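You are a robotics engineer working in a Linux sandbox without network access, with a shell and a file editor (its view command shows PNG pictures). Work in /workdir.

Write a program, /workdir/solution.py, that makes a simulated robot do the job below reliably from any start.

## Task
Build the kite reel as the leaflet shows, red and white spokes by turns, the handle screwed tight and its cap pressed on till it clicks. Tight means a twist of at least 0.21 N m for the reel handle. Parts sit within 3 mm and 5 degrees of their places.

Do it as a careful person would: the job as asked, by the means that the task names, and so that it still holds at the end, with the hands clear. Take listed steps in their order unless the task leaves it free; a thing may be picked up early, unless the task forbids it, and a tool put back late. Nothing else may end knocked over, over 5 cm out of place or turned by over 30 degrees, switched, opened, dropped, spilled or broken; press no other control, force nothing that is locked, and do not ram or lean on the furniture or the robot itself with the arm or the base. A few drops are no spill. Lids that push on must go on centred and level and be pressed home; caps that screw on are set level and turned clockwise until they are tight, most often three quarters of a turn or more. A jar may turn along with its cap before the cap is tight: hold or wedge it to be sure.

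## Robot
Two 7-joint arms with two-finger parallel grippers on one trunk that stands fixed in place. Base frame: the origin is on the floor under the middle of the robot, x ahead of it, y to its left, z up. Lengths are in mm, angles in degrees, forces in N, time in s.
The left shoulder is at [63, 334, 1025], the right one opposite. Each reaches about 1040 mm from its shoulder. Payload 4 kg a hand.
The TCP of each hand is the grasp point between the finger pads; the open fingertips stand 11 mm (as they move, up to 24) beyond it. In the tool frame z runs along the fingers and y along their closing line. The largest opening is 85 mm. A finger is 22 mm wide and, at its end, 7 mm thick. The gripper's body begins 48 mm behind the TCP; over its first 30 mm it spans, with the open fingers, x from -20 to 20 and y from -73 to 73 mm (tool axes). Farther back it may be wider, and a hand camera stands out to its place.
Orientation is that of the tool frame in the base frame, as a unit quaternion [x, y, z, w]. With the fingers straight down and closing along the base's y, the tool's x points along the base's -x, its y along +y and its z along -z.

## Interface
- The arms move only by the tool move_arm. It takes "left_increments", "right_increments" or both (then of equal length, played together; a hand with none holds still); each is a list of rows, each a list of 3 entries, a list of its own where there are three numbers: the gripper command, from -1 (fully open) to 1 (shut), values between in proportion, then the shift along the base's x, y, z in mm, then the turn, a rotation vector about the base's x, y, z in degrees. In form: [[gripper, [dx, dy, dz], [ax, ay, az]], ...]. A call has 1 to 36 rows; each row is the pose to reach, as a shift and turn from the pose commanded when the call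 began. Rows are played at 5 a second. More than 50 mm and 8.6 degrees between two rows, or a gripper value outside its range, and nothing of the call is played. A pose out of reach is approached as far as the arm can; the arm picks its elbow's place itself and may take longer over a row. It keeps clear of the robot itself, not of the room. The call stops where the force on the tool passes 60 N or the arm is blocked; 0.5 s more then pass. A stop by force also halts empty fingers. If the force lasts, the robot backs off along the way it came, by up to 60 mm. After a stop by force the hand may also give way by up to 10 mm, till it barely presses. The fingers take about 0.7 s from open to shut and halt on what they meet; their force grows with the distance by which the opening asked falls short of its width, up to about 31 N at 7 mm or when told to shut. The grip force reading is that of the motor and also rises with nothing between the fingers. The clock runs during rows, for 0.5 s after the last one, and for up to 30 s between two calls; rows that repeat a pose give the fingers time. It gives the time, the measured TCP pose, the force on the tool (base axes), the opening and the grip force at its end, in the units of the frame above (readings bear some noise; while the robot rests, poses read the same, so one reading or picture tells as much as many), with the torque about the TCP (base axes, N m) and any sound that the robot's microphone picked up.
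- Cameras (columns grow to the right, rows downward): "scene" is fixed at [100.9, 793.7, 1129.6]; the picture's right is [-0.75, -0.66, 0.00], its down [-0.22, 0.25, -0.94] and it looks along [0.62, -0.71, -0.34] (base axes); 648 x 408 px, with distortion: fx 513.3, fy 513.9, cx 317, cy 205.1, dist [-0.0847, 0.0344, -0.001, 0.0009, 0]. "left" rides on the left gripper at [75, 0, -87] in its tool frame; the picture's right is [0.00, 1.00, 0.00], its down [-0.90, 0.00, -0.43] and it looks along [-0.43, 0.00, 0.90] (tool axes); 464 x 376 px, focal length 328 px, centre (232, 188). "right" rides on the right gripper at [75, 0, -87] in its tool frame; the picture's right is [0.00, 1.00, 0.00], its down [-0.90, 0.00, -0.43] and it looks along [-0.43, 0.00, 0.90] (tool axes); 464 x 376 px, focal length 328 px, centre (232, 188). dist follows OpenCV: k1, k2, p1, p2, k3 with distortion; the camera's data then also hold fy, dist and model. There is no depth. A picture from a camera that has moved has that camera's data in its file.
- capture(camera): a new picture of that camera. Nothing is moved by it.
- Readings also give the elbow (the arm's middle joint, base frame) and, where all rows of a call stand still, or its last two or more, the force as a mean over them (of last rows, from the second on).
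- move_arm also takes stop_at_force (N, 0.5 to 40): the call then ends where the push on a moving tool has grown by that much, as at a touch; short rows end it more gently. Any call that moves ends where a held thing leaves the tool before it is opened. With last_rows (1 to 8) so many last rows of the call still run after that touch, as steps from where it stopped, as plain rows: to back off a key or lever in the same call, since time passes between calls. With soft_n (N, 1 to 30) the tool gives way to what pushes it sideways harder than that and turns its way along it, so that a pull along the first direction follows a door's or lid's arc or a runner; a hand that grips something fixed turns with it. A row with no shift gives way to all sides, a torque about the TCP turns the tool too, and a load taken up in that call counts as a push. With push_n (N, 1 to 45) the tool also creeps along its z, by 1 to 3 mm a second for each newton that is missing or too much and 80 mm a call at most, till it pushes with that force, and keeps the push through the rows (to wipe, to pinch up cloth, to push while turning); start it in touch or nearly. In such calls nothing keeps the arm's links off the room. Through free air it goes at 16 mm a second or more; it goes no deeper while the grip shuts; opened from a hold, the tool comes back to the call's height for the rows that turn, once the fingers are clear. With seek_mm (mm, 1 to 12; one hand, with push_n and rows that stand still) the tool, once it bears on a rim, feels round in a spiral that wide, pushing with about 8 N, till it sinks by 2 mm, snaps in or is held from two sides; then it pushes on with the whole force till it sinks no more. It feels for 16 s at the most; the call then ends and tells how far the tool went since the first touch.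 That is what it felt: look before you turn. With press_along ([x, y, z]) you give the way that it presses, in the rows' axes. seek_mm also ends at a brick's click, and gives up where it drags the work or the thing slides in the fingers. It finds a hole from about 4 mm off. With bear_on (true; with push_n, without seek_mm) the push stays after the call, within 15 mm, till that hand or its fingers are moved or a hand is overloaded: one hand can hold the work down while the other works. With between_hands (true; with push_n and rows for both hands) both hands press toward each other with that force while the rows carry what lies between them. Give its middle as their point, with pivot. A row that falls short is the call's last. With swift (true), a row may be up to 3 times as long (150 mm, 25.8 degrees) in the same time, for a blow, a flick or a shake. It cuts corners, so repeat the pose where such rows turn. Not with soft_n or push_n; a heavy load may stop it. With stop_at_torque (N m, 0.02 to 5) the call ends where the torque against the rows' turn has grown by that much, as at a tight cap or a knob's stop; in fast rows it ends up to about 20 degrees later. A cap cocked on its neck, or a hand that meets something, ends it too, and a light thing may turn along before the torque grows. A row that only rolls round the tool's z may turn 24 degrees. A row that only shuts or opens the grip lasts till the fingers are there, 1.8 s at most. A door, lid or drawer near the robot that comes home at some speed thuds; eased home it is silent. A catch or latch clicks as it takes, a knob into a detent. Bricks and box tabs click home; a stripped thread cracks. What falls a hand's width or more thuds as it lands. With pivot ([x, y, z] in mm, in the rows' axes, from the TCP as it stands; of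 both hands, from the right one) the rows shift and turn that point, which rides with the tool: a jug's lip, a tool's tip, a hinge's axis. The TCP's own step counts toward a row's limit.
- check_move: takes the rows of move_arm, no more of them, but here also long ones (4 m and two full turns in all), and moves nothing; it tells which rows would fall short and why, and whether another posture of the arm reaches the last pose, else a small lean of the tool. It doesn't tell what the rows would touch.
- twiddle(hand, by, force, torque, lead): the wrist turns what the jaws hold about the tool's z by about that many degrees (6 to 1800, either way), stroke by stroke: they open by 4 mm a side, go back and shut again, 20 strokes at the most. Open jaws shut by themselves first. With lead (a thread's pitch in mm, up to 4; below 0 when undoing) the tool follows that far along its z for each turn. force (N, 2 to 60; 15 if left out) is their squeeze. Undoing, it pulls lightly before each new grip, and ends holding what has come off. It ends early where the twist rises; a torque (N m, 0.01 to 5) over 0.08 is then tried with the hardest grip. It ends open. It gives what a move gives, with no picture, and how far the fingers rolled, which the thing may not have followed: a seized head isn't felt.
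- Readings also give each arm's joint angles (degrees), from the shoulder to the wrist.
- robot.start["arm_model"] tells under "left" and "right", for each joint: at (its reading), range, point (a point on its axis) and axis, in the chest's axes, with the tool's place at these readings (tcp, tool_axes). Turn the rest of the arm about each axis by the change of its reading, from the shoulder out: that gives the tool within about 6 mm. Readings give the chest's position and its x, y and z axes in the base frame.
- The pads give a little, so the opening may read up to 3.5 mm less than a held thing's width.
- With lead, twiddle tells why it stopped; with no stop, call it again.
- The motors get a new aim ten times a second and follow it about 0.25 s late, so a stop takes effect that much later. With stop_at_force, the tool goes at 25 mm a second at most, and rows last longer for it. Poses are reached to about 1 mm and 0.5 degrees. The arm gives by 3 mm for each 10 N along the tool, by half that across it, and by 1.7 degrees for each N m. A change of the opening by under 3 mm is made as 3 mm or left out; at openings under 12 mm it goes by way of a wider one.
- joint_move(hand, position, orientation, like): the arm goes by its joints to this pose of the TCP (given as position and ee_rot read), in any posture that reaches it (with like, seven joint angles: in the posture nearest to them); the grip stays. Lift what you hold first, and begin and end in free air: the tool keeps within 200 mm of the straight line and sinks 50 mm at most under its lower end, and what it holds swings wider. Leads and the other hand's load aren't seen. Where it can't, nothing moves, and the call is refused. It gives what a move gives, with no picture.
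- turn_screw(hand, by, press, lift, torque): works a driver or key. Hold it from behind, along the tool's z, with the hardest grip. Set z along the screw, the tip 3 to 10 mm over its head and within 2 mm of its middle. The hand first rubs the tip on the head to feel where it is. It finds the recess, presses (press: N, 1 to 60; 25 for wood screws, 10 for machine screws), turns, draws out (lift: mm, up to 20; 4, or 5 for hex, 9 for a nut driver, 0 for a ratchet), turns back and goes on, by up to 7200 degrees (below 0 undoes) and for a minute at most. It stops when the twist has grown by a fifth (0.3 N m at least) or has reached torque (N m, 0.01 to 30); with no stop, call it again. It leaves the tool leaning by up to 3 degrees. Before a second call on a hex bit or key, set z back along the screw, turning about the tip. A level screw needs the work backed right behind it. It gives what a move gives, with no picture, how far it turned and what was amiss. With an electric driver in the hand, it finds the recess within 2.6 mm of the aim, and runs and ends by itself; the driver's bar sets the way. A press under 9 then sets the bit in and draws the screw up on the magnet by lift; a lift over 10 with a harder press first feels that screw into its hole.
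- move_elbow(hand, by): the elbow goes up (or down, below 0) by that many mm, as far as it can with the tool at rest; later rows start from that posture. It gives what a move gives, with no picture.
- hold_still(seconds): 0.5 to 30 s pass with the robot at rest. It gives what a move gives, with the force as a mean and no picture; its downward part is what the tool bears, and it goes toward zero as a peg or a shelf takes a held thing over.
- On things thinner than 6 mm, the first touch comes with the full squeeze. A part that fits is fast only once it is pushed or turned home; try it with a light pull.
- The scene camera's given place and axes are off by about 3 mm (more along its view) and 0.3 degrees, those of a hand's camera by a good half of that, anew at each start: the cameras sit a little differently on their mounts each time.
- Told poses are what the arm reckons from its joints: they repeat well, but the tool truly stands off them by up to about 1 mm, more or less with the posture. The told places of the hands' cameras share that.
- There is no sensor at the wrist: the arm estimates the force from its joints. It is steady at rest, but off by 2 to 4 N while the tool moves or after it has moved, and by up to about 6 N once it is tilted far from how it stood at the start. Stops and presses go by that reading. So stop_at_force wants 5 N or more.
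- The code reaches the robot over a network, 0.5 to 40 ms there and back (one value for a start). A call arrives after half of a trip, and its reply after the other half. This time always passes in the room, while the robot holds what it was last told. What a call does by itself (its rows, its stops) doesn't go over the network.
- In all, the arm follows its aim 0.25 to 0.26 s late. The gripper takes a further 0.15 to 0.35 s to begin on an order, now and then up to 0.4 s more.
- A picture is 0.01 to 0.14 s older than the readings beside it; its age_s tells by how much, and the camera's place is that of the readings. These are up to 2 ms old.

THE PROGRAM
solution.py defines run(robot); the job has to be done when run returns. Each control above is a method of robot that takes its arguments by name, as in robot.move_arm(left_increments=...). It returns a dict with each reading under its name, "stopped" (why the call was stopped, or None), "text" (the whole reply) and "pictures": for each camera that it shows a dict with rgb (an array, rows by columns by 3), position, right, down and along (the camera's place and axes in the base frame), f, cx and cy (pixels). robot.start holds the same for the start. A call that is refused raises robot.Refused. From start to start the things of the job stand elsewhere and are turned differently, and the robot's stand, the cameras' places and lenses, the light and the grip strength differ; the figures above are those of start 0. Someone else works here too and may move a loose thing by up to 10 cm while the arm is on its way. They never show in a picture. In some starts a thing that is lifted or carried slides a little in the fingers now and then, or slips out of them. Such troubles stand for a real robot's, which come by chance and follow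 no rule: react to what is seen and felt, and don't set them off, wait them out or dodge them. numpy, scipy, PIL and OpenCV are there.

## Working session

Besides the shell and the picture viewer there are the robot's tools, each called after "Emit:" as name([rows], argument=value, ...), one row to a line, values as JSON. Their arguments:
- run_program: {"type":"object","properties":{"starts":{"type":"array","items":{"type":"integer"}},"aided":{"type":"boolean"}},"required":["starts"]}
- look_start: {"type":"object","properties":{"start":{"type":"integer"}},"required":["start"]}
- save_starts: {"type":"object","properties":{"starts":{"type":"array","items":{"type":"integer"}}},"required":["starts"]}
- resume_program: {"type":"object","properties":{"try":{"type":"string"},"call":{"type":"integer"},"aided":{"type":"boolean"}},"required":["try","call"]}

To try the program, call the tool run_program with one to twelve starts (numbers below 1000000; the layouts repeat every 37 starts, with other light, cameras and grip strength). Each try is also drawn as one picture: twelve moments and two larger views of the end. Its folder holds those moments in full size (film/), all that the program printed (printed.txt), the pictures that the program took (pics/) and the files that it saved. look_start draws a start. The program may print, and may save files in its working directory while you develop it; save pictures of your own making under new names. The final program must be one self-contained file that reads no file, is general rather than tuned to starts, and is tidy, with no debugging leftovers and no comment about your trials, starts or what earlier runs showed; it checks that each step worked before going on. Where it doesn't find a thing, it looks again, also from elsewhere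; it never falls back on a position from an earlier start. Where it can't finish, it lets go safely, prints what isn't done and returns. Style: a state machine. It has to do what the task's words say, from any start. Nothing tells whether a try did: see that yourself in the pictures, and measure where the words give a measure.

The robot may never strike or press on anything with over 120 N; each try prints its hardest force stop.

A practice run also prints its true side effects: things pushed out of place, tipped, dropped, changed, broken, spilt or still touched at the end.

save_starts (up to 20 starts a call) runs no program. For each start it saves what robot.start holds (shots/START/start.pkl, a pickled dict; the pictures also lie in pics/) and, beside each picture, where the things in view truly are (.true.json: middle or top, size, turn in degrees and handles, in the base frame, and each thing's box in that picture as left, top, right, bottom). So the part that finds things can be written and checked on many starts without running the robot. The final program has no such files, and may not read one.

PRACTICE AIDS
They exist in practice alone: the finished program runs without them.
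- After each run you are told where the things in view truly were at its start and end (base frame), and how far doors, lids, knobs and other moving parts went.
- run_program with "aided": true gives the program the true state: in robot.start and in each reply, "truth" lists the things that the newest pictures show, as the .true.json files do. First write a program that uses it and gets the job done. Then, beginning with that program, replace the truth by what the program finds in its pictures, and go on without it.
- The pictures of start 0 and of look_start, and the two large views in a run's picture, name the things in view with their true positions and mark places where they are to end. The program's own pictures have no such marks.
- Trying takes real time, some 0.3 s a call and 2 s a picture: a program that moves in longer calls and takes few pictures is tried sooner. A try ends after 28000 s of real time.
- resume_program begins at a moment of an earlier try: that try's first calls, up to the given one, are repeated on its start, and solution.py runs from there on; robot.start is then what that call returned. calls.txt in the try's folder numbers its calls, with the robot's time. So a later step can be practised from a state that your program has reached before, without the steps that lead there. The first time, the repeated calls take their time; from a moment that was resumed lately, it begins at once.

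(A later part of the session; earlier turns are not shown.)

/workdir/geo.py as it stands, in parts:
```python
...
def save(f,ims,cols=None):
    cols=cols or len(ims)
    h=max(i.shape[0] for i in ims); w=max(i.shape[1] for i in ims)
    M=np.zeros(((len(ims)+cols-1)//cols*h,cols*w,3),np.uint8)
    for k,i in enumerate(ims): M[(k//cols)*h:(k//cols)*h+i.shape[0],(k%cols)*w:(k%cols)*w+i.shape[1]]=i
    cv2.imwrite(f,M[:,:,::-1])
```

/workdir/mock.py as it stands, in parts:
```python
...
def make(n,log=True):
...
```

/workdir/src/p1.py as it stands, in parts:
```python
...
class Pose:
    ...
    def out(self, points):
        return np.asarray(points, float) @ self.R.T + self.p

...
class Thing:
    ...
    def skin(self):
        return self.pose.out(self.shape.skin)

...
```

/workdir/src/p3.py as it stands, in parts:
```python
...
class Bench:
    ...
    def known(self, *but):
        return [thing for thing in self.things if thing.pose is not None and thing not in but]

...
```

```bash
cd /workdir && cat devhook.py && cat t1.py && cat mock.py && cat dev.py ed.py; nproc; ls runs | tail -30
```

```text
# ======== development logging (not part of the final program)
import pickle as _pk, time as _tm, traceback as _tb
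np.set_printoptions(precision=1,suppress=True,linewidth=220)
_print=print; _LOG=[]; _OUT=[]
def print(*a):
    t=' '.join(map(str,a))
    if not _LOG: _LOG.append(open('log.txt','w'))
    _LOG[0].write(t+'\n'); _LOG[0].flush()
    if t.startswith('   INJ'): _OUT.append('INJ '+t.split(' of ')[1].split(' at ')[0])
    elif not t.startswith((' ','==')): _OUT.append(t.split(': ')[-1].replace('the ','')[:46])
_SH={'reel disc with axle':BASE,'reel hub':HUB,'drilled reel disc':DISC,'ball bearing':BEARING,'brass collar':COLLAR,'red spoke':RED_SPOKE,'white spoke':WHITE_SPOKE,'reel handle':HANDLE,'handle cap':CAP}
_S=dict(truth=[],calls=0,clock=0,views=[],job=None)
class _R:
    def __init__(s,r): s.r=r; s.start=r.start; s.Refused=r.Refused
    def __getattr__(s,n):
        f=getattr(s.r,n)
        def g(**k):
            _S['calls']+=1
            r=_inject(f,k) if n=='move_arm' and _S.get('drop') else f(**k)
            if r.get('truth'): _S['truth']=r['truth']
            _S['clock']=r.get('clock',_S['clock'])
            t=_S['text']=r['text']
            if 'heard' in t: print('      #%d'%_S['calls'],[l for l in t.split('\n') if 'heard' in l])
            if r.get('stopped') and 'as much as was asked' not in r['stopped'] and 'amount asked' not in r['stopped']: print('      #%d'%_S['calls'],r['stopped'][:150])
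            if n=='check_move' and 'short' in t: print('      #%d'%_S['calls'],t[:200])
            if n=='joint_move' and _S['calls']>14: print('      #%d joint_move'%_S['calls'])
            return r
        return g
_INJ=dict(@INJ@)
def _inject(f,k):
    arm,share=_S.pop('drop'); key=arm.side+'_increments'; rows=k[key]; i=min(int(share*len(rows)),len(rows)-1)
    o=1-2*min(arm.gap+12,85)/85.3
    rows=[[1.0 if n<i else o,*r[1:]] for n,r in enumerate((rows+rows[-1:]*3)[:min(i+4,36)])]
    f(**{key:rows}); r=f(**{key:[[1.0,[0,0,0],[0,0,0]]]*2}); _S['calls']+=1
    print('   INJECTED drop of',arm.load.shape.name,'at',r[arm.side+'_position'],'row',i)
    r['stopped']='the held thing left the tool'
    return r
_PL=Arm.play
def _pl(s,poses):
    if s.load is not None and len(poses)>4 and s.load.shape is not BASE:
        rng=_S.setdefault('rng',np.random.default_rng(int(abs(s.pose.p.sum())*1000)))
        name=s.load.shape.name.split()[-1]; cnt=_S.setdefault('cnt',{})
        if cnt.get(name,0)<_INJ.get(name,(0,0))[1] and rng.random()<_INJ[name][0] and flat_distance(poses[-1].p,s.pose.p)>25:
            cnt[name]=cnt.get(name,0)+1; _S['drop']=(s,rng.random()*0.75)
    _PL(s,poses)
Arm.play=_pl
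def _err(t):
    L=[x for x in _S['truth'] if _SH.get(x['name']) is t.shape]
    if t.pose is None: return 'lost'
    if not L: return t.middle
    x=min(L,key=lambda x:np.linalg.norm(np.array(x['centre'])-t.middle))
    return 'err%s lean %.1f/%s'%(t.middle-x['centre'],t.lean,x['tilt'])+(' spin %.1f'%wrap(bearing_of(t.pose.R[:,0])-x['yaw'],60) if t.shape.holes else '')
def _wrap(cls,name,after=None,before=None):
    f=getattr(cls,name)
    def g(s,*a,**k):
        if before: print('   #%d'%_S['calls'],name,before(s,*a,**k))
        r=f(s,*a,**k)
        if after:
            m=after(s,r,*a,**k)
            if m is not None: print('   #%d'%_S['calls'],name,m)
        return r
    setattr(cls,name,g)
def _look(s,v):
    j=_S['job']
    _S['views'].append(dict(n=_S['calls'],side=s.side,tool=(s.pose.p,s.pose.R),gap=s.gap,mount=(s.mount_error.p,s.mount_error.R),truth=_S['truth'],load=s.load and j.bench.things.index(s.load),
        things=[None if t.pose is None else (t.pose.p,t.pose.R) for t in j.bench.things],seats=[t.seat is not None for t in j.bench.things],board=j.bench.board and (j.bench.board.p,j.bench.board.R)))
_wrap(Arm,'look',_look)
_wrap(Job,'calibrate',lambda s,r,arm,d:'%s %s %s %s'%(arm.side,arm.mount_error.p,np.round(turn_of(arm.mount_error.R),2).tolist(),_err(d)))
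_wrap(Job,'study',lambda s,r,t:'%s %s'%(t.shape.name,_err(t)) if t.shape in (CAP,HANDLE,HUB) or t.lean>3 else None)
_wrap(Job,'pick',lambda s,r,arm,t,*a:'%s %s at %s tilt %.0f J7 %.0f gap %.1f hold %s %s'%(arm.side,t.shape.name,arm.pose.p,angle_between(arm.pose.axis,-UP),arm.joints[6],arm.gap,arm.hold.p,_err(t)))
_MH=Arm.measure_hold
def _mh(s,v):
    h=s.hold; j0=_J([v],s.load,[]); _MH(s,v)
    print('   #%d measure_hold judge %.2f -> %.2f turn %.1f hold %s %s'%(_S['calls'],j0,_J([v],s.load,[]),angle_between(h.axis,s.hold.axis),s.hold.p,_err(s.load)))
Arm.measure_hold=_mh
_wrap(Job,'seated_hand',lambda s,r,seat:_S.update(seated=r))
_wrap(Bench,'follow_reel',lambda s,r,v:'%s %.2f %s %.1f %s'%(r,_S['j'],s.base.pose.p,bearing_of(s.base.pose.R[:,0]),_err(s.base)))
_wrap(Job,'insert',lambda s,r,*a,**k:'depth %.1f F %s'%(s.left.pose.p[2]-_S['seated'].p[2],s.left.force))
_wrap(Job,'put_down',lambda s,r,arm,g,*a:'%s %s'%(arm.pose.p,g.p))
_wrap(Job,'seat_miss',lambda s,r,t,*a:'%s %.2f %.1f'%(t.shape.name,_S['j'],r))
_wrap(Job,'handle_height',lambda s,r:'%.1f %.1f free %.2f '%(*r,s.left.torque[2])+str([(x['yaw'],x['centre']) for x in _S['truth'] if x['name'] in('reel handle','reel disc with axle')]))
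_J=judge
def judge(*a):
    _S['j']=_J(*a); return _S['j']
_wrap(Bench,'follow',lambda s,r,t,v,**k:'%s %.2f %s'%(t.shape.name,_S['j'],_err(t)) if _S['j']<0.5 or not r else None)
_wrap(Job,'spot',lambda s,r,t,v:'%s %s'%(t.shape.name,_err(t)))
_wrap(Arm,'twist',lambda s,r,*a:'%s %s J7 %.0f T %.2f'%(a,r,s.joints[6],s.torque[2]))
_wrap(Job,'grip_handle',lambda s,r:'J7 %.0f grip %s'%(s.left.joints[6],re.search(r'left_gripper_force: *([-\d.]+)',_S['text']).group(1)) if s.state=='handle tight' else None)
_CA=Arm.check_arrival
def _ca(s,g):
    try: _CA(s,g)
    except Fault:
        print('      #%d at'%_S['calls'],s.pose.p,'goal',g.p,'ang %.1f'%np.linalg.norm(turn_of(s.pose.R@g.R.T)),s.joints,s.posture(g)[0]); raise
Arm.check_arrival=_ca
_wrap(Job,'travel',lambda s,r,arm,g,**k:'%s %s want %s'%(arm.side,arm.joints,arm.posture(arm.pose)[0]) if abs(arm.joints[4])>90 or arm.joints[5]<20 or abs(arm.joints[2])>80 or abs(arm.joints[6])>150 else None)
_wrap(Arm,'stay',lambda s,r,*a,**k:'%s %s F %s'%(k,s.pose.p,s.force) if k else None)
_wrap(Job,'hold_reel',lambda s,r,t:'%s F %s'%(s.right.pose.p,s.right.force))
def _P(p): return None if p is None else (p.p,p.R)
def _Q(p): return None if p is None else Pose(*p)
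def _save(j,n):
    b=j.bench
    d=dict(clock=_S['clock'],where=j.left.pose.p,state=n,calls=_S['calls'],start=_S['start'],things=[(_P(t.pose),_P(t.seat),t.last_seen) for t in b.things],board=_P(b.board),top=b.board_top,
      arms=[(_P(a.mount_error),a.command,a.load and b.things.index(a.load),_P(a.hold)) for a in (j.left,j.right)],truth=_S['truth'])
    _pk.dump(d,open('state_%d.pkl'%_S['calls'],'wb'))
def run(robot):
    t0=_tm.time(); r=_R(robot); d=None
    if robot.start['clock']>0:
        import glob
        L=[_pk.load(open(f,'rb')) for f in open('/workdir/resume.txt').read().split()]
        d=min(L,key=lambda d:abs(d.get('clock',0)-robot.start['clock'])+np.linalg.norm(np.subtract(d.get('where',robot.start['left_position']),robot.start['left_position'])))
        r.start={**d['start'],**robot.start}; _S['calls']=d['calls']; _S['truth']=d['truth']
    _S['start']={k:v for k,v in r.start.items() if k not in('pictures','truth')}
    j=_S['job']=Job(r)
    if d:
        b=j.bench; j.state=d['state']; b.board=_Q(d['board']); b.board_top=d['top']
        for t,(p,s,l) in zip(b.things,d['things']): t.pose,t.seat,t.last_seen=_Q(p),_Q(s),l
        if b.base.pose is not None: b.set_reel(b.base.pose)
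        for a,(m,c,l,h) in zip((j.left,j.right),d['arms']): a.mount_error,a.command,a.load,a.hold=_Q(m),c,None if l is None else b.things[l],_Q(h)
    for n,f in list(j.steps.items()):
        def g(n=n,f=f):
            print('== %s #%d t=%.0f real=%.0f'%(n,_S['calls'],_S['clock'],_tm.time()-t0))
            _pk.dump(_S['views'],open('views.pkl','wb')); _save(j,n)
            try: return f()
            except (Fault,robot.Refused): raise
            except Exception: print(_tb.format_exc()); raise
        j.steps[n]=g
    try: j.run()
    except Exception: print(_tb.format_exc())
    print('end #%d t=%.0f real=%.0f'%(_S['calls'],_S['clock'],_tm.time()-t0))
    _print('; '.join('%s%s'%(k,' x%d'%n if n>1 else '') for k,n in ((k,len(list(g))) for k,g in itertools.groupby(_OUT)))[-600:])
    _pk.dump(_S['views'],open('views.pkl','wb'))
# plans for the stuck cases
exec(open('mock.py').read().split("if __name__")[0])
def stuck(run,st,start):
    d=pickle.load(open('runs/%s/state_%d.pkl'%(run,st),'rb'))
    m=Mock(0); m.start={**m.start,**d['start']}; m.st=dict(m.start); j=m.job=Job(m); b=j.bench; m.log=[]
    Q=lambda p:None if p is None else Pose(*p)
    b.board=Q(d['board']); b.board_top=d['top']
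    for t,(p,s,l) in zip(b.things,d['things']): t.pose,t.seat,t.last_seen=Q(p),Q(s),l
    for a in (j.left,j.right): a.swing_to(j.parking(a))
    j.state=d['state']; return m,j,b
_p2=Job.pick
def p2(s,arm,t,g):
    tool=g.pose*g.grip
    print('     pick',arm.side,t.shape.name,'lean %.0f'%t.lean,t.middle,'cost %.0f gap %.0f'%(g.cost,g.gap),'axis',tool.axis,'x',tool.R[:,0],'y',tool.R[:,1],'away',g.away,'grip',g.grip.p); _p2(s,arm,t,g)
Job.pick=p2
if __name__=='__main__':
  for run,st in (('033_start75',569),('033_start78',119),('033_start81',147),('033_start82',244),('033_start86',65)):
    m,j,b=stuck(run,st,0); t0=time.time(); print(run,j.state)
    try: j.steps[j.state]()
    except Fault as e: print('  FAULT',e)
    print('   cpu %.0f'%(time.time()-t0),m.bad[:1])
# kinematic dry run of the planning on the true layouts (no pictures)
exec(open('/workdir/dev.py').read())
class Refused(Exception): pass
class Mock:
    Refused=Refused
    def __init__(s,n):
        s.start=pickle.load(open('/workdir/shots/%d/start.pkl'%n,'rb')); s.st=dict(s.start); s.rows=0; s.bad=[]
    def set(s,side,pose,cmd=None):
        arm=getattr(s.job,side); j,strain=arm.posture(pose)
        if strain==np.inf: s.bad.append((s.job.state,side,pose.p.round().tolist(),j.round().tolist()))
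        s.st[side+'_position']=pose.p; s.st[side+'_ee_rot']=Rotation.from_matrix(pose.R).as_quat(); s.st[side+'_joint angles']=j*arm.senses
    def move_arm(s,**k):
        side='left' if 'left_increments' in k else 'right'; arm=getattr(s.job,side); rows=k[side+'_increments']
        assert len(rows)<=36
        prev=[0,[0,0,0],[0,0,0]]
        for r in rows:
            d=np.linalg.norm(np.subtract(r[1],prev[1])); tv=turn_of(turn(r[2])@turn(prev[2]).T); a=np.linalg.norm(tv)
            assert d<=50 and (a<=8.6 or (a<24 and abs(unit(tv)@arm.pose.axis)>.999)),(d,a)
            prev=r; s.set(side,Pose(arm.pose.p+r[1],turn(r[2])@arm.pose.R))
        s.rows+=len(rows)+2.5
        s.st[side+'_finger_gap']=(1-rows[-1][0])/2*85.3 if rows[-1][0]<1 else s.width
        return dict(s.st,text='',stopped=None)
    def check_move(s,**k): return dict(text='ok')
    def joint_move(s,hand,position,orientation,like):
        s.set(hand,Pose(position,Rotation.from_quat(orientation).as_matrix())); return dict(s.st,text='',stopped=None)
def layout(n):
    T={}
    for f in glob.glob('/workdir/shots/%d/**/*.true.json'%n,recursive=True):
        d=json.load(open(f))
        for t in (d if isinstance(d,list) else d['things']): T[(t['name'],round(t['centre'][1]/24) if 'spoke' in t['name'] else 0)]=t
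    return list(T.values())
def make(n,log=True):
    m=Mock(n); j=m.job=Job(m); b=j.bench; T=layout(n)
    for t in T:
        if t['name'] in SH:
            th=next((x for x in b.things if x.shape is SH[t['name']] and x.pose is None),None)
            if th is None: continue
            th.pose=truething(t).pose
    b.place_board()
    for a in (j.left,j.right): a.swing_to(j.parking(a))
    return m,j,b
Arm.look=lambda s:None; Arm.measure_hold=lambda s,v:None; Bench.follow=lambda *a,**k:True; Bench.follow_reel=lambda *a,**k:True
Bench.shows_reel=lambda *a:True; Job.seat_miss=lambda *a:0.; Bench.refine=lambda s,t,p,v,f:(1,p)
_pick=Job.pick
def pick(s,arm,t,*a):
    s.robot.width=t.shape.width; _pick(s,arm,t,*a); s.robot.log.append('%s:%s(%.0f)'%(arm.side[0],t.shape.name.split()[-1] if t.shape is not BASE else 'BASE',angle_between(arm.pose.axis,-UP))+(str(arm.joints[3:].round()) if t.shape is HANDLE and arm.side=='right' else ''))
Job.pick=pick
_lg=Job.let_go
def lg(s,arm):
    if arm.side=='right': s.robot.log.append('r>'+str(arm.joints[3:].round()))
    _lg(s,arm)
Job.let_go=lg
_hr=Job.hold_reel
def hr(s,t):
    s.robot.log.append('rhold%.0f'%bearing_of(t.axis)+str(s.right.posture(t)[0][3:].round())); _hr(s,t)
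Job.hold_reel=hr
if __name__=='__main__':
  for n in map(int,sys.argv[1:]):
    t0=time.time(); m,j,b=make(n); m.log=[]
    miss=[t.shape.name for t in b.things if t.pose is None]
    if miss: print(n,'missing',miss); continue
    def down():
        j.take_handle(-135); j.left.roll(270); b.one(HANDLE).seat=Pose(UP*124); b.set_reel(b.base.pose)
    def tight():
        arm=j.left; m.width=0
        try: j.tighten_handle()
        except Fault: pass
        j.release_reel()
    def press():
        try: m.width=0; j.press_cap()
        except Fault: pass
    j.steps['handle run down']=down; j.steps['handle tight']=tight; j.steps['cap pressed home']=press; j.state='disc with axle'; j.TRIES=2
    j.run()
    print(n,'t=%.0f cpu=%.0f'%(m.rows/5,time.time()-t0),b.base.pose.p.round(),' '.join(x for x in m.log if x[0]=='r' or not x.endswith('(0)') or 'BASE' in x))
    seen=set()
    for x in m.bad:
        if x[:2] not in seen: seen.add(x[:2]); print('    out of reach',x)
import pickle,json,glob,sys,time
import numpy as np, cv2
np.set_printoptions(precision=2,suppress=True,linewidth=200)
exec(''.join(open(f).read() for f in sorted(glob.glob('/workdir/src/p[0-9].py'))))
from geo import save
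CAM_IN_TOOL=Pose([75,0,-87],Rotation.from_matrix(np.array([[0,1,0],[-0.9034,0,-0.4288],[-0.4288,0,0.9034]]).T).as_matrix())
def loadview(f,gap=85,err=Pose([0,0,0])):
    p=json.load(open(f[:-4]+'.json')); p['rgb']=cv2.imread(f)[:,:,::-1].copy()
    v=View(p,'left' if 'left' in f else 'right',None,gap,err); v.tool=v.told*CAM_IN_TOOL.inverse(); v.raw=p['rgb']; return v
def overlay(v,things,k=3,crop=None,others=(),gamma=0.7,pad=20):
    im=cv2.resize((255*(v.raw/255.)**gamma).astype(np.uint8),None,fx=k,fy=k,interpolation=cv2.INTER_CUBIC)
    allp=[]
    for t in things:
        pts,n=v.outline(t,[o for o in list(things)+list(others) if o is not t])
        px=v.project(t.pose.out(pts)); allp.append(px)
        for q in px: cv2.circle(im,tuple(np.round((q+.5)*k-.5).astype(int)),1 if k>1 else 0,(0,255,0),-1)
    if crop:
        px=np.concatenate(allp)
        if len(px)==0: return im[:10,:10]
        c=(px.min(0)+px.max(0))/2*k; x0=int(np.clip(c[0]-crop/2,0,max(0,im.shape[1]-crop))); y0=int(np.clip(c[1]-crop/2,0,max(0,im.shape[0]-crop)))
        im=im[y0:y0+crop,x0:x0+crop]
    return im
SH={'reel disc with axle':BASE,'reel hub':HUB,'drilled reel disc':DISC,'ball bearing':BEARING,'brass collar':COLLAR,'red spoke':RED_SPOKE,'white spoke':WHITE_SPOKE,'reel handle':HANDLE,'handle cap':CAP}
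def resid(views,t,others=()):
    out={}
    for v in views:
        pts,n,e=v.outline(t,others,spacing=2)
        if len(pts)==0: continue
        o,s=v.edge_peaks(v.project(t.pose.out(pts)),n,3)
        w=s*np.exp(-.5*(o/1.5)**2); k=w.argmax(1); i=np.arange(len(k))
        # sign: radial outward
        rad=pts.copy(); rad[:,2]=0
        hole=e==-1
        if hole.any():
            a=np.round(np.arctan2(rad[hole,1],rad[hole,0])/(np.pi/3))*np.pi/3; rad[hole]-=ring(62.,0.,a)
        rad=unit(rad)
        dr=((v.project(t.pose.out(pts+.1*rad))-v.project(t.pose.out(pts)))*n).sum(1)/.1
        dz=((v.project(t.pose.out(pts+.1*UP))-v.project(t.pose.out(pts)))*n).sum(1)/.1
        for ee in np.unique(e):
            m=e==ee; out.setdefault(ee,[]).append(np.c_[dr[m],dz[m],o[i,k][m],w[i,k][m]])
    for ee in sorted(out):
        d=np.concatenate(out[ee]); A=d[:,:2]*d[:,3:]; b=d[:,2]*d[:,3]
        if ee%2 and ee>0: A[:,1]=0
        x=np.linalg.solve(A.T@A+np.eye(2)*2,A.T@b)
        print('  ', 'holes' if ee<0 else (('side' if ee%2 else 'ring'),tuple(t.shape.corners[ee//2].tolist())),len(d),'str %.2f'%d[:,3].mean(),'dr,dz',x)
def dataset(pat='runs/0[12][09]_start1*/data.pkl'):
    for f in sorted(glob.glob(pat)):
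        D=pickle.load(open(f,'rb')); V=[]; T={}
        for d in D:
            v=View(d['pic'],d['hand'],Pose(d['pos'],Rotation.from_quat(d['rot']).as_matrix()),d['gap'],Pose([0,0,0])); v.raw=d['pic']['rgb']; v.hand=d['hand']; V.append(v)
            for t in d['truth'] or []:
                if t['name'] in SH: T[(t['name'],round(t['centre'][1]/24) if 'spoke' in t['name'] else 0)]=t
        yield f.split('/')[1],V,list(T.values())
def truething(t):
    s=SH[t['name']]; c=np.array(t['centre'])
    if t['tilt']<3: return Thing(s,Pose([c[0],c[1],t['foot_top_z'][0]],turn([0,0,t['yaw']])))
    R=turn([0,0,t['yaw']])@turn([0,t['tilt'],0])
    return Thing(s,Pose(c-R@s.middle,R))
def runviews(d):
    d=glob.glob('/workdir/runs/%s*'%d)[0] if not d.startswith('/') else d
    L=pickle.load(open(d+'/views.pkl','rb'))
    F=[f for f in sorted(glob.glob(d+'/pics/*.png'),key=lambda f:int(f.split('/')[-1].split('_')[0])) if not f.split('/')[-1].startswith('000')]
    F=F[-len(L):] if len(F)>len(L) else F
    return {r['n']:(r,f) for r,f in zip(L,F)}
def getview(R,n):
    r,f=R[n]
    p=json.load(open(f[:-4]+'.json')); p['rgb']=cv2.imread(f)[:,:,::-1].copy()
    v=View(p,r['side'],Pose(*r['tool']),r['gap'],Pose(*r['mount'])); v.raw=p['rgb']
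    b=Bench(); b.board=r['board'] and Pose(*r['board'])
    for t,q in zip(b.things,r['things']): t.pose=q and Pose(*q)
    for t,s in zip(b.things,r['seats']):
        if s: t.seat=b.base.pose.inverse()*t.pose
    v.rec=r
    return v,b

def sub(p,a,b,n=1):
    p='/workdir/'+p; s=open(p).read(); assert s.count(a)>=1,(p,a[:60])
    if n==1: assert s.count(a)==1,(p,a[:60],s.count(a))
    open(p,'w').write(s.replace(a,b))
def between(p,a,b,new):
    p='/workdir/'+p; s=open(p).read(); i=s.index(a); j=s.index(b,i) if b else len(s); open(p,'w').write(s[:i]+new+s[j:])
2
028_start39
028_start42
028_start43
028_start46
028_start55
028_start65
028_start83
029_start42
030_start42
031_start42
032_start47
032_start51
032_start52
032_start56
032_start57
032_start59
032_start62
032_start67
033_start104
033_start107
033_start109
033_start75
033_start77
033_start78
033_start81
033_start82
033_start85
033_start86
033_start87
033_start90
```

```bash
cd /workdir && time python3 t1.py 2>&1 | tail -30; ls runs/033_start86/film | head -20
```

```text
033_start75 cap set on
     pick left cap lean 0 [615.31  75.1  844.5 ] cost 20 gap 56 axis [ 0.06  0.2  -0.98] x [-0.26 -0.94 -0.21] y [-0.96  0.26  0.  ] away [0. 0. 1.] grip [ 4.05 -0.   25.07]
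   cpu 10 []
033_start78 red spoke 1
     pick left red spoke lean 90 [831.35 172.92 752.9 ] cost 20 gap 25 axis [ 0.37  0.01 -0.93] x [ 0.03 -1.   -0.  ] y [-0.93 -0.03 -0.37] away [0. 0. 1.] grip [-22.64   0.    64.  ]
     pick left red spoke lean 90 [558.47 208.49 752.9 ] cost 18 gap 42 axis [ 0.23  0.41 -0.88] x [0.44 0.76 0.47] y [ 0.87 -0.5   0.  ] away [0. 0. 1.] grip [18.12  0.   73.63]
     pick left red spoke lean 0 [558.47 208.49 786.25] cost 0 gap 42 axis [ 0.2  -0.05 -0.98] x [ 0.95 -0.24  0.21] y [-0.25 -0.97  0.  ] away [0. 0. 1.] grip [-2.7   0.   76.72]
   cpu 6 []
033_start81 red spoke 1
     pick left red spoke lean 90 [620.78 288.55 752.9 ] cost 30 gap 31 axis [ 0.21  0.02 -0.98] x [ 0.08 -1.   -0.  ] y [-0.97 -0.08 -0.21] away [0. 0. 1.] grip [-22.38  -0.    48.  ]
     pick left red spoke lean 90 [550.23 502.5  752.9 ] cost 18 gap 42 axis [ 0.23 -0.41 -0.88] x [ 0.44 -0.76  0.47] y [-0.87 -0.5   0.  ] away [0. 0. 1.] grip [18.12  0.   73.63]
     pick left red spoke lean 0 [550.23 502.5  786.25] cost -0 gap 42 axis [-0. -0. -1.] x [ 0.97  0.26 -0.  ] y [ 0.26 -0.97  0.  ] away [0. 0. 1.] grip [ 0.  0. 77.]
   cpu 8 []
033_start82 ball bearing
     pick left ball bearing lean 0 [633.28 221.14 748.5 ] cost 39 gap 42 axis [ 0.16 -0.59 -0.79] x [-0.2   0.76 -0.62] y [0.97 0.26 0.  ] away [-0.16  0.59  0.79] grip [ 6.17  0.   25.89]
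     pick left ball bearing lean 0 [561.15 249.84 748.5 ] cost 11 gap 53 axis [-0. -0. -1.] x [1. 0. 0.] y [ 0. -1.  0.] away [0. 0. 1.] grip [ 0.  0. 25.]
   cpu 24 []
033_start86 hub
  FAULT no way to take the hub
   cpu 6 []
00_0s.png
01_16s.png
02_33s.png
03_59s.png
04_78s.png
05_89s.png
06_110s.png
07_129s.png
08_158s.png
09_177s.png
10_211s.png
11_229s.png
real	0m54.643s
user	0m52.968s
sys	0m1.143s
```

```bash
cd /workdir && ls shots | head -50 | tr '\n' ' '; (time python3 mock.py 0 1 2 3 4 5 6 7) 2>&1 | tail -30
```

```text
0 1 10 11 12 13 14 15 16 17 18 19 2 20 21 22 23 24 25 26 27 28 29 3 30 31 32 33 34 35 36 37 38 4 46 5 6 7 8 9 the kite reel is built
0 t=392 cpu=29 [633. 148. 744.] r:handle(28)[ 81. -30.  60. 132.] r>[ 74. -60.  78. -39.] rhold100[56. 55. 68. 69.] l:cap(12)
the kite reel is built
1 t=451 cpu=33 [638. 118. 744.] l:disc(12) r:handle(0)[ 56.  -0.  63. -40.] r>[ 80.  -0.  48. -88.] r:handle(28)[ 74. -31.  61. 125.] r>[61. 54. 88. 43.] rhold98[60. 56. 67. 67.] r:cap(0) r>[77. -0. 49. 32.]
the kite reel is built
2 t=422 cpu=32 [638. 119. 744.] l:disc(12) r:handle(14)[  66.   16.   60. -110.] r>[59. 54. 88. 44.] rhold98[61. 56. 67. 66.] r:cap(0) r>[ 75.  -0.  50. 108.]
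the kite reel is built
3 t=432 cpu=28 [638. 120. 744.] l:disc(25) r:handle(28)[ 92. -48.  21.  78.] r>[60. 54. 88. 43.] rhold98[60. 56. 67. 67.] r:cap(0) r>[77. -0. 50. 32.]
the kite reel is built
4 t=384 cpu=21 [647. 115. 744.] l:hub(12) l:disc(25) r:handle(28)[ 96. -47.  39. 117.] r>[57. 54. 89. 45.] rhold98[60. 56. 67. 67.] l:cap(12)
the kite reel is built
5 t=430 cpu=31 [645. 113. 744.] l:disc(12) r:handle(28)[ 91. -16.  11.  22.] r>[58. 54. 88. 44.] rhold98[60. 56. 67. 67.] r:cap(15) r>[75. 15. 52. 76.]
the kite reel is built
6 t=473 cpu=32 [631. 118. 744.] l:BASE(0) r:handle(0)[71. -0. 54. 23.] r>[ 83.  -0.  46. -88.] r:handle(28)[ 77. -32.  59. 126.] r>[63. 53. 87. 41.] rhold99[62. 56. 67. 65.] r:cap(0) r>[80. -0. 48. 17.]
the kite reel is built
7 t=384 cpu=24 [638. 120. 744.] r:handle(28)[ 33. -17.  95. 144.] r>[61. 54. 88. 43.] rhold98[61. 56. 67. 67.] l:cap(25)

real	3m49.666s
user	3m47.557s
sys	0m1.434s
```

View /workdir/start0/pics/000_scene.png

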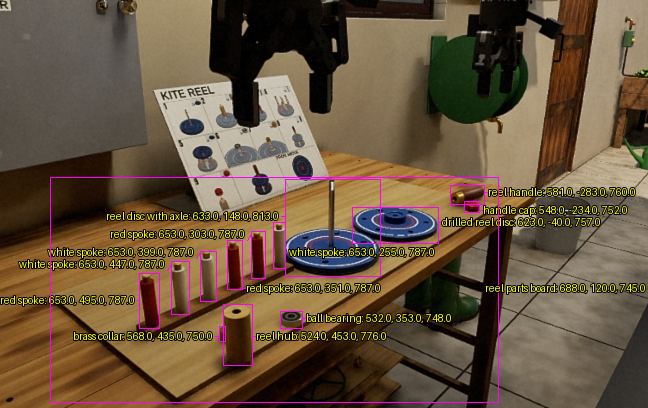

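```bash
cd /workdir && cat > lay.py <<'E'
exec(open('mock.py').read().split("if __name__")[0])
from PIL import Image, ImageDraw
def draw(b,paths=(),k=0.6):
    W,H=int(1100*k),int(520*k); im=Image.new('RGB',(W,H),'white'); d=ImageDraw.Draw(im)
    P=lambda p:((700-p[1])*k,(940-p[0])*k)
    for mid,half in ((np.zeros(2),b.BOARD_HALF),(b.RACK_MIDDLE,b.RACK_HALF)):
        d.polygon([P(b.board.out([*(mid+half*s),0])) for s in ((1,1),(1,-1),(-1,-1),(-1,1))],outline='gray')
    for t in b.known():
        for q in t.skin[::2]: d.point(P(q),fill={'red spoke':'red','white spoke':'gray','handle':'brown','cap':'red'}.get(t.shape.name,'blue'))
    for path in paths:
        for q in path:
            h=np.clip((q[2]-744)/150,0,1); x,y=P(q); d.ellipse([x-2,y-2,x+2,y+2],fill=(int(255*h),int(200*(1-h)),0))
    return im
if __name__=='__main__':
    ims=[draw(make(n)[2]) for n in (0,1,3,6,9,14)]
    W,H=ims[0].size; out=Image.new('RGB',(2*W,3*H))
    for i,im in enumerate(ims): out.paste(im,(i%2*W,i//2*H))
    out.save('v/lay.png')
E
python3 lay.py; grep -h -B6 -A1 "slipped out" runs/03[23]_start*/printed.txt | grep -v INJ | grep -E "slipped|left the tool|pick" | head -60
```

```text
   #162 pick left white spoke at [653.  398.7 820.7] tilt 0 J7 -61 gap 17.1 hold [-0.4  0.  77.1] err[-0.6 -0.7 -1.2] lean 0.3/0
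      #164 stopped in row 6 (left hand): the held thing left the tool; the commanded pose is now the measured one
white spoke 2: the white spoke slipped out of the left hand
   #102 pick left red spoke at [652.  351.  820.5] tilt 0 J7 -67 gap 17.3 hold [-0.  0. 77.] err[-1.3 -0.4 -1.3] lean 0.1/1
      #105 the held thing left the tool
red spoke 2: the red spoke slipped out of the left hand
   #224 pick left ball bearing at [599.2 339.2 769.1] tilt 0 J7 -32 gap 29.1 hold [ 0.1  0.  24.7] err[-0.8  0.2 -0.1] lean 0.0/0
      #226 the held thing left the tool
ball bearing: the ball bearing slipped out of the left hand
   #268 pick left brass collar at [529.4 410.4 770.1] tilt 0 J7 -38 gap 21.6 hold [ 0.5  0.  25.7] err[-1.  -0.4  0.4] lean 0.2/0
      #270 the held thing left the tool
brass collar: the brass collar slipped out of the left hand
   #283 pick left brass collar at [551.5 349.2 769.4] tilt 0 J7 -28 gap 20.3 hold [ 0.4  0.  25.1] err[-1.1  0.2  0.3] lean 0.1/0
      #284 stopped in row 5 (left hand): the held thing left the tool; the commanded pose is now the measured one
brass collar: the brass collar slipped out of the left hand
   #324 pick right handle at [ 625.3 -307.4  770.7] tilt 28 J7 -150 gap 30.7 hold [58.8  0.  43.6] err[ 0.  -0.4  0.9] lean 90.0/90
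      #327 the held thing left the tool
handle set on: the handle slipped out of the right hand
   #187 pick left white spoke at [646.3 439.5 821. ] tilt 0 J7 -33 gap 17.3 hold [ 0.1  0.  77.2] err[-0.9 -0.4 -0.9] lean 0.3/0
      #189 the held thing left the tool
white spoke 3: the white spoke slipped out of the left hand
   #82 pick left red spoke at [652.9 302.6 820.3] tilt 0 J7 9 gap 17.3 hold [ 0.7 -0.  77.1] err[ 0.4 -0.9 -1.5] lean 0.1/0
      #83 stopped in row 6 (left hand): the held thing left the tool; the commanded pose is now the measured one
red spoke 1: the red spoke slipped out of the left hand
   #112 pick left red spoke at [656.5 493.8 821.5] tilt 0 J7 -47 gap 17.1 hold [-0.6 -0.  78.5] err[-0.1  0.2 -1.7] lean 0.1/0
      #115 the held thing left the tool
red spoke 3: the red spoke slipped out of the left hand
   #166 pick left red spoke at [610.6 368.7 769.1] tilt 0 J7 14 gap 17.5 hold [-64.1   0.   16.4] err[-0.7  0.7 -0.1] lean 90.0/90
      #169 the held thing left the tool
red spoke 3: the red spoke slipped out of the left hand
   #313 pick left drilled disc at [700.5 -98.2 780.5] tilt 12 J7 -3 gap 44.1 hold [-4.2  0.  36.1] err[0.5 0.1 0.1] lean 0.1/0 spin 0.3
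      #315 the held thing left the tool
drilled disc: the drilled disc slipped out of the left hand
   #549 pick left cap at [551.7 -26.7 769.3] tilt 0 J7 11 gap 30.8 hold [-0.1  0.  24.8] err[0.6 0.3 0. ] lean 0.1/0
      #551 the held thing left the tool
cap set on: the cap slipped out of the left hand
   #57 pick left hub at [523.8 255.1 814.6] tilt 0 J7 -31 gap 31.7 hold [ 0.1 -0.  69.9] err[2.6 1.  1.4] lean 0.3/0
      #59 the held thing left the tool
hub: the hub slipped out of the left hand
   #233 pick left ball bearing at [588.8 263.1 769. ] tilt 0 J7 -105 gap 29.9 hold [ 0.2  0.  24.4] err[1.8 1.4 0.1] lean 0.0/0
      #236 the held thing left the tool
ball bearing: the ball bearing slipped out of the left hand
   #68 pick left red spoke at [660.6 298.7 820.8] tilt 0 J7 11 gap 17.1 hold [-0.2  0.  76.9] err[ 0.3  0.  -0.9] lean 0.1/0
      #70 the held thing left the tool
red spoke 1: the red spoke slipped out of the left hand
   #70 pick left red spoke at [652.8 303.5 820.9] tilt 0 J7 10 gap 17.2 hold [-0.1  0.  76.9] err[-0.5  0.8 -0.8] lean 0.1/0
      #72 the held thing left the tool
red spoke 1: the red spoke slipped out of the left hand
   #112 pick left red spoke at [534.2 518.6 771.7] tilt 28 J7 55 gap 17.2 hold [56.2  0.  51.4] err[-0.2  0.2 -0.1] lean 90.0/90
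   #133 pick left red spoke at [550.1 492.5 821.1] tilt 0 J7 -27 gap 18.0 hold [-0.2  0.  77.3] err[-1.4  0.2  0.1] lean 0.2/180
      #135 the held thing left the tool
red spoke 1: the red spoke slipped out of the left hand
   #235 pick left ball bearing at [582.7 392.1 769.5] tilt 0 J7 -30 gap 28.8 hold [ 0.8  0.  25.1] err[ 0.5  0.  -0.1] lean 0.2/0
      #237 the held thing left the tool
ball bearing: the ball bearing slipped out of the left hand
   #66 pick left red spoke at [659.8 298.3 820.8] tilt 0 J7 12 gap 17.2 hold [-0.7  0.  77.2] err[ 0.6  2.4 -1.1] lean 0.1/0
      #68 the held thing left the tool
red spoke 1: the red spoke slipped out of the left hand
   #111 pick right red spoke at [562.  -68.6 771.4] tilt 28 J7 -123 gap 17.2 hold [57.2 -0.  51.5] err[-0.1  0.6 -0.1] lean 90.0/90
   #135 pick left red spoke at [551.6 -27.7 820.6] tilt 0 J7 -26 gap 17.6 hold [-0.6  0.  77.2] err[ 1.   1.6 -1.4] lean 0.1/180
```

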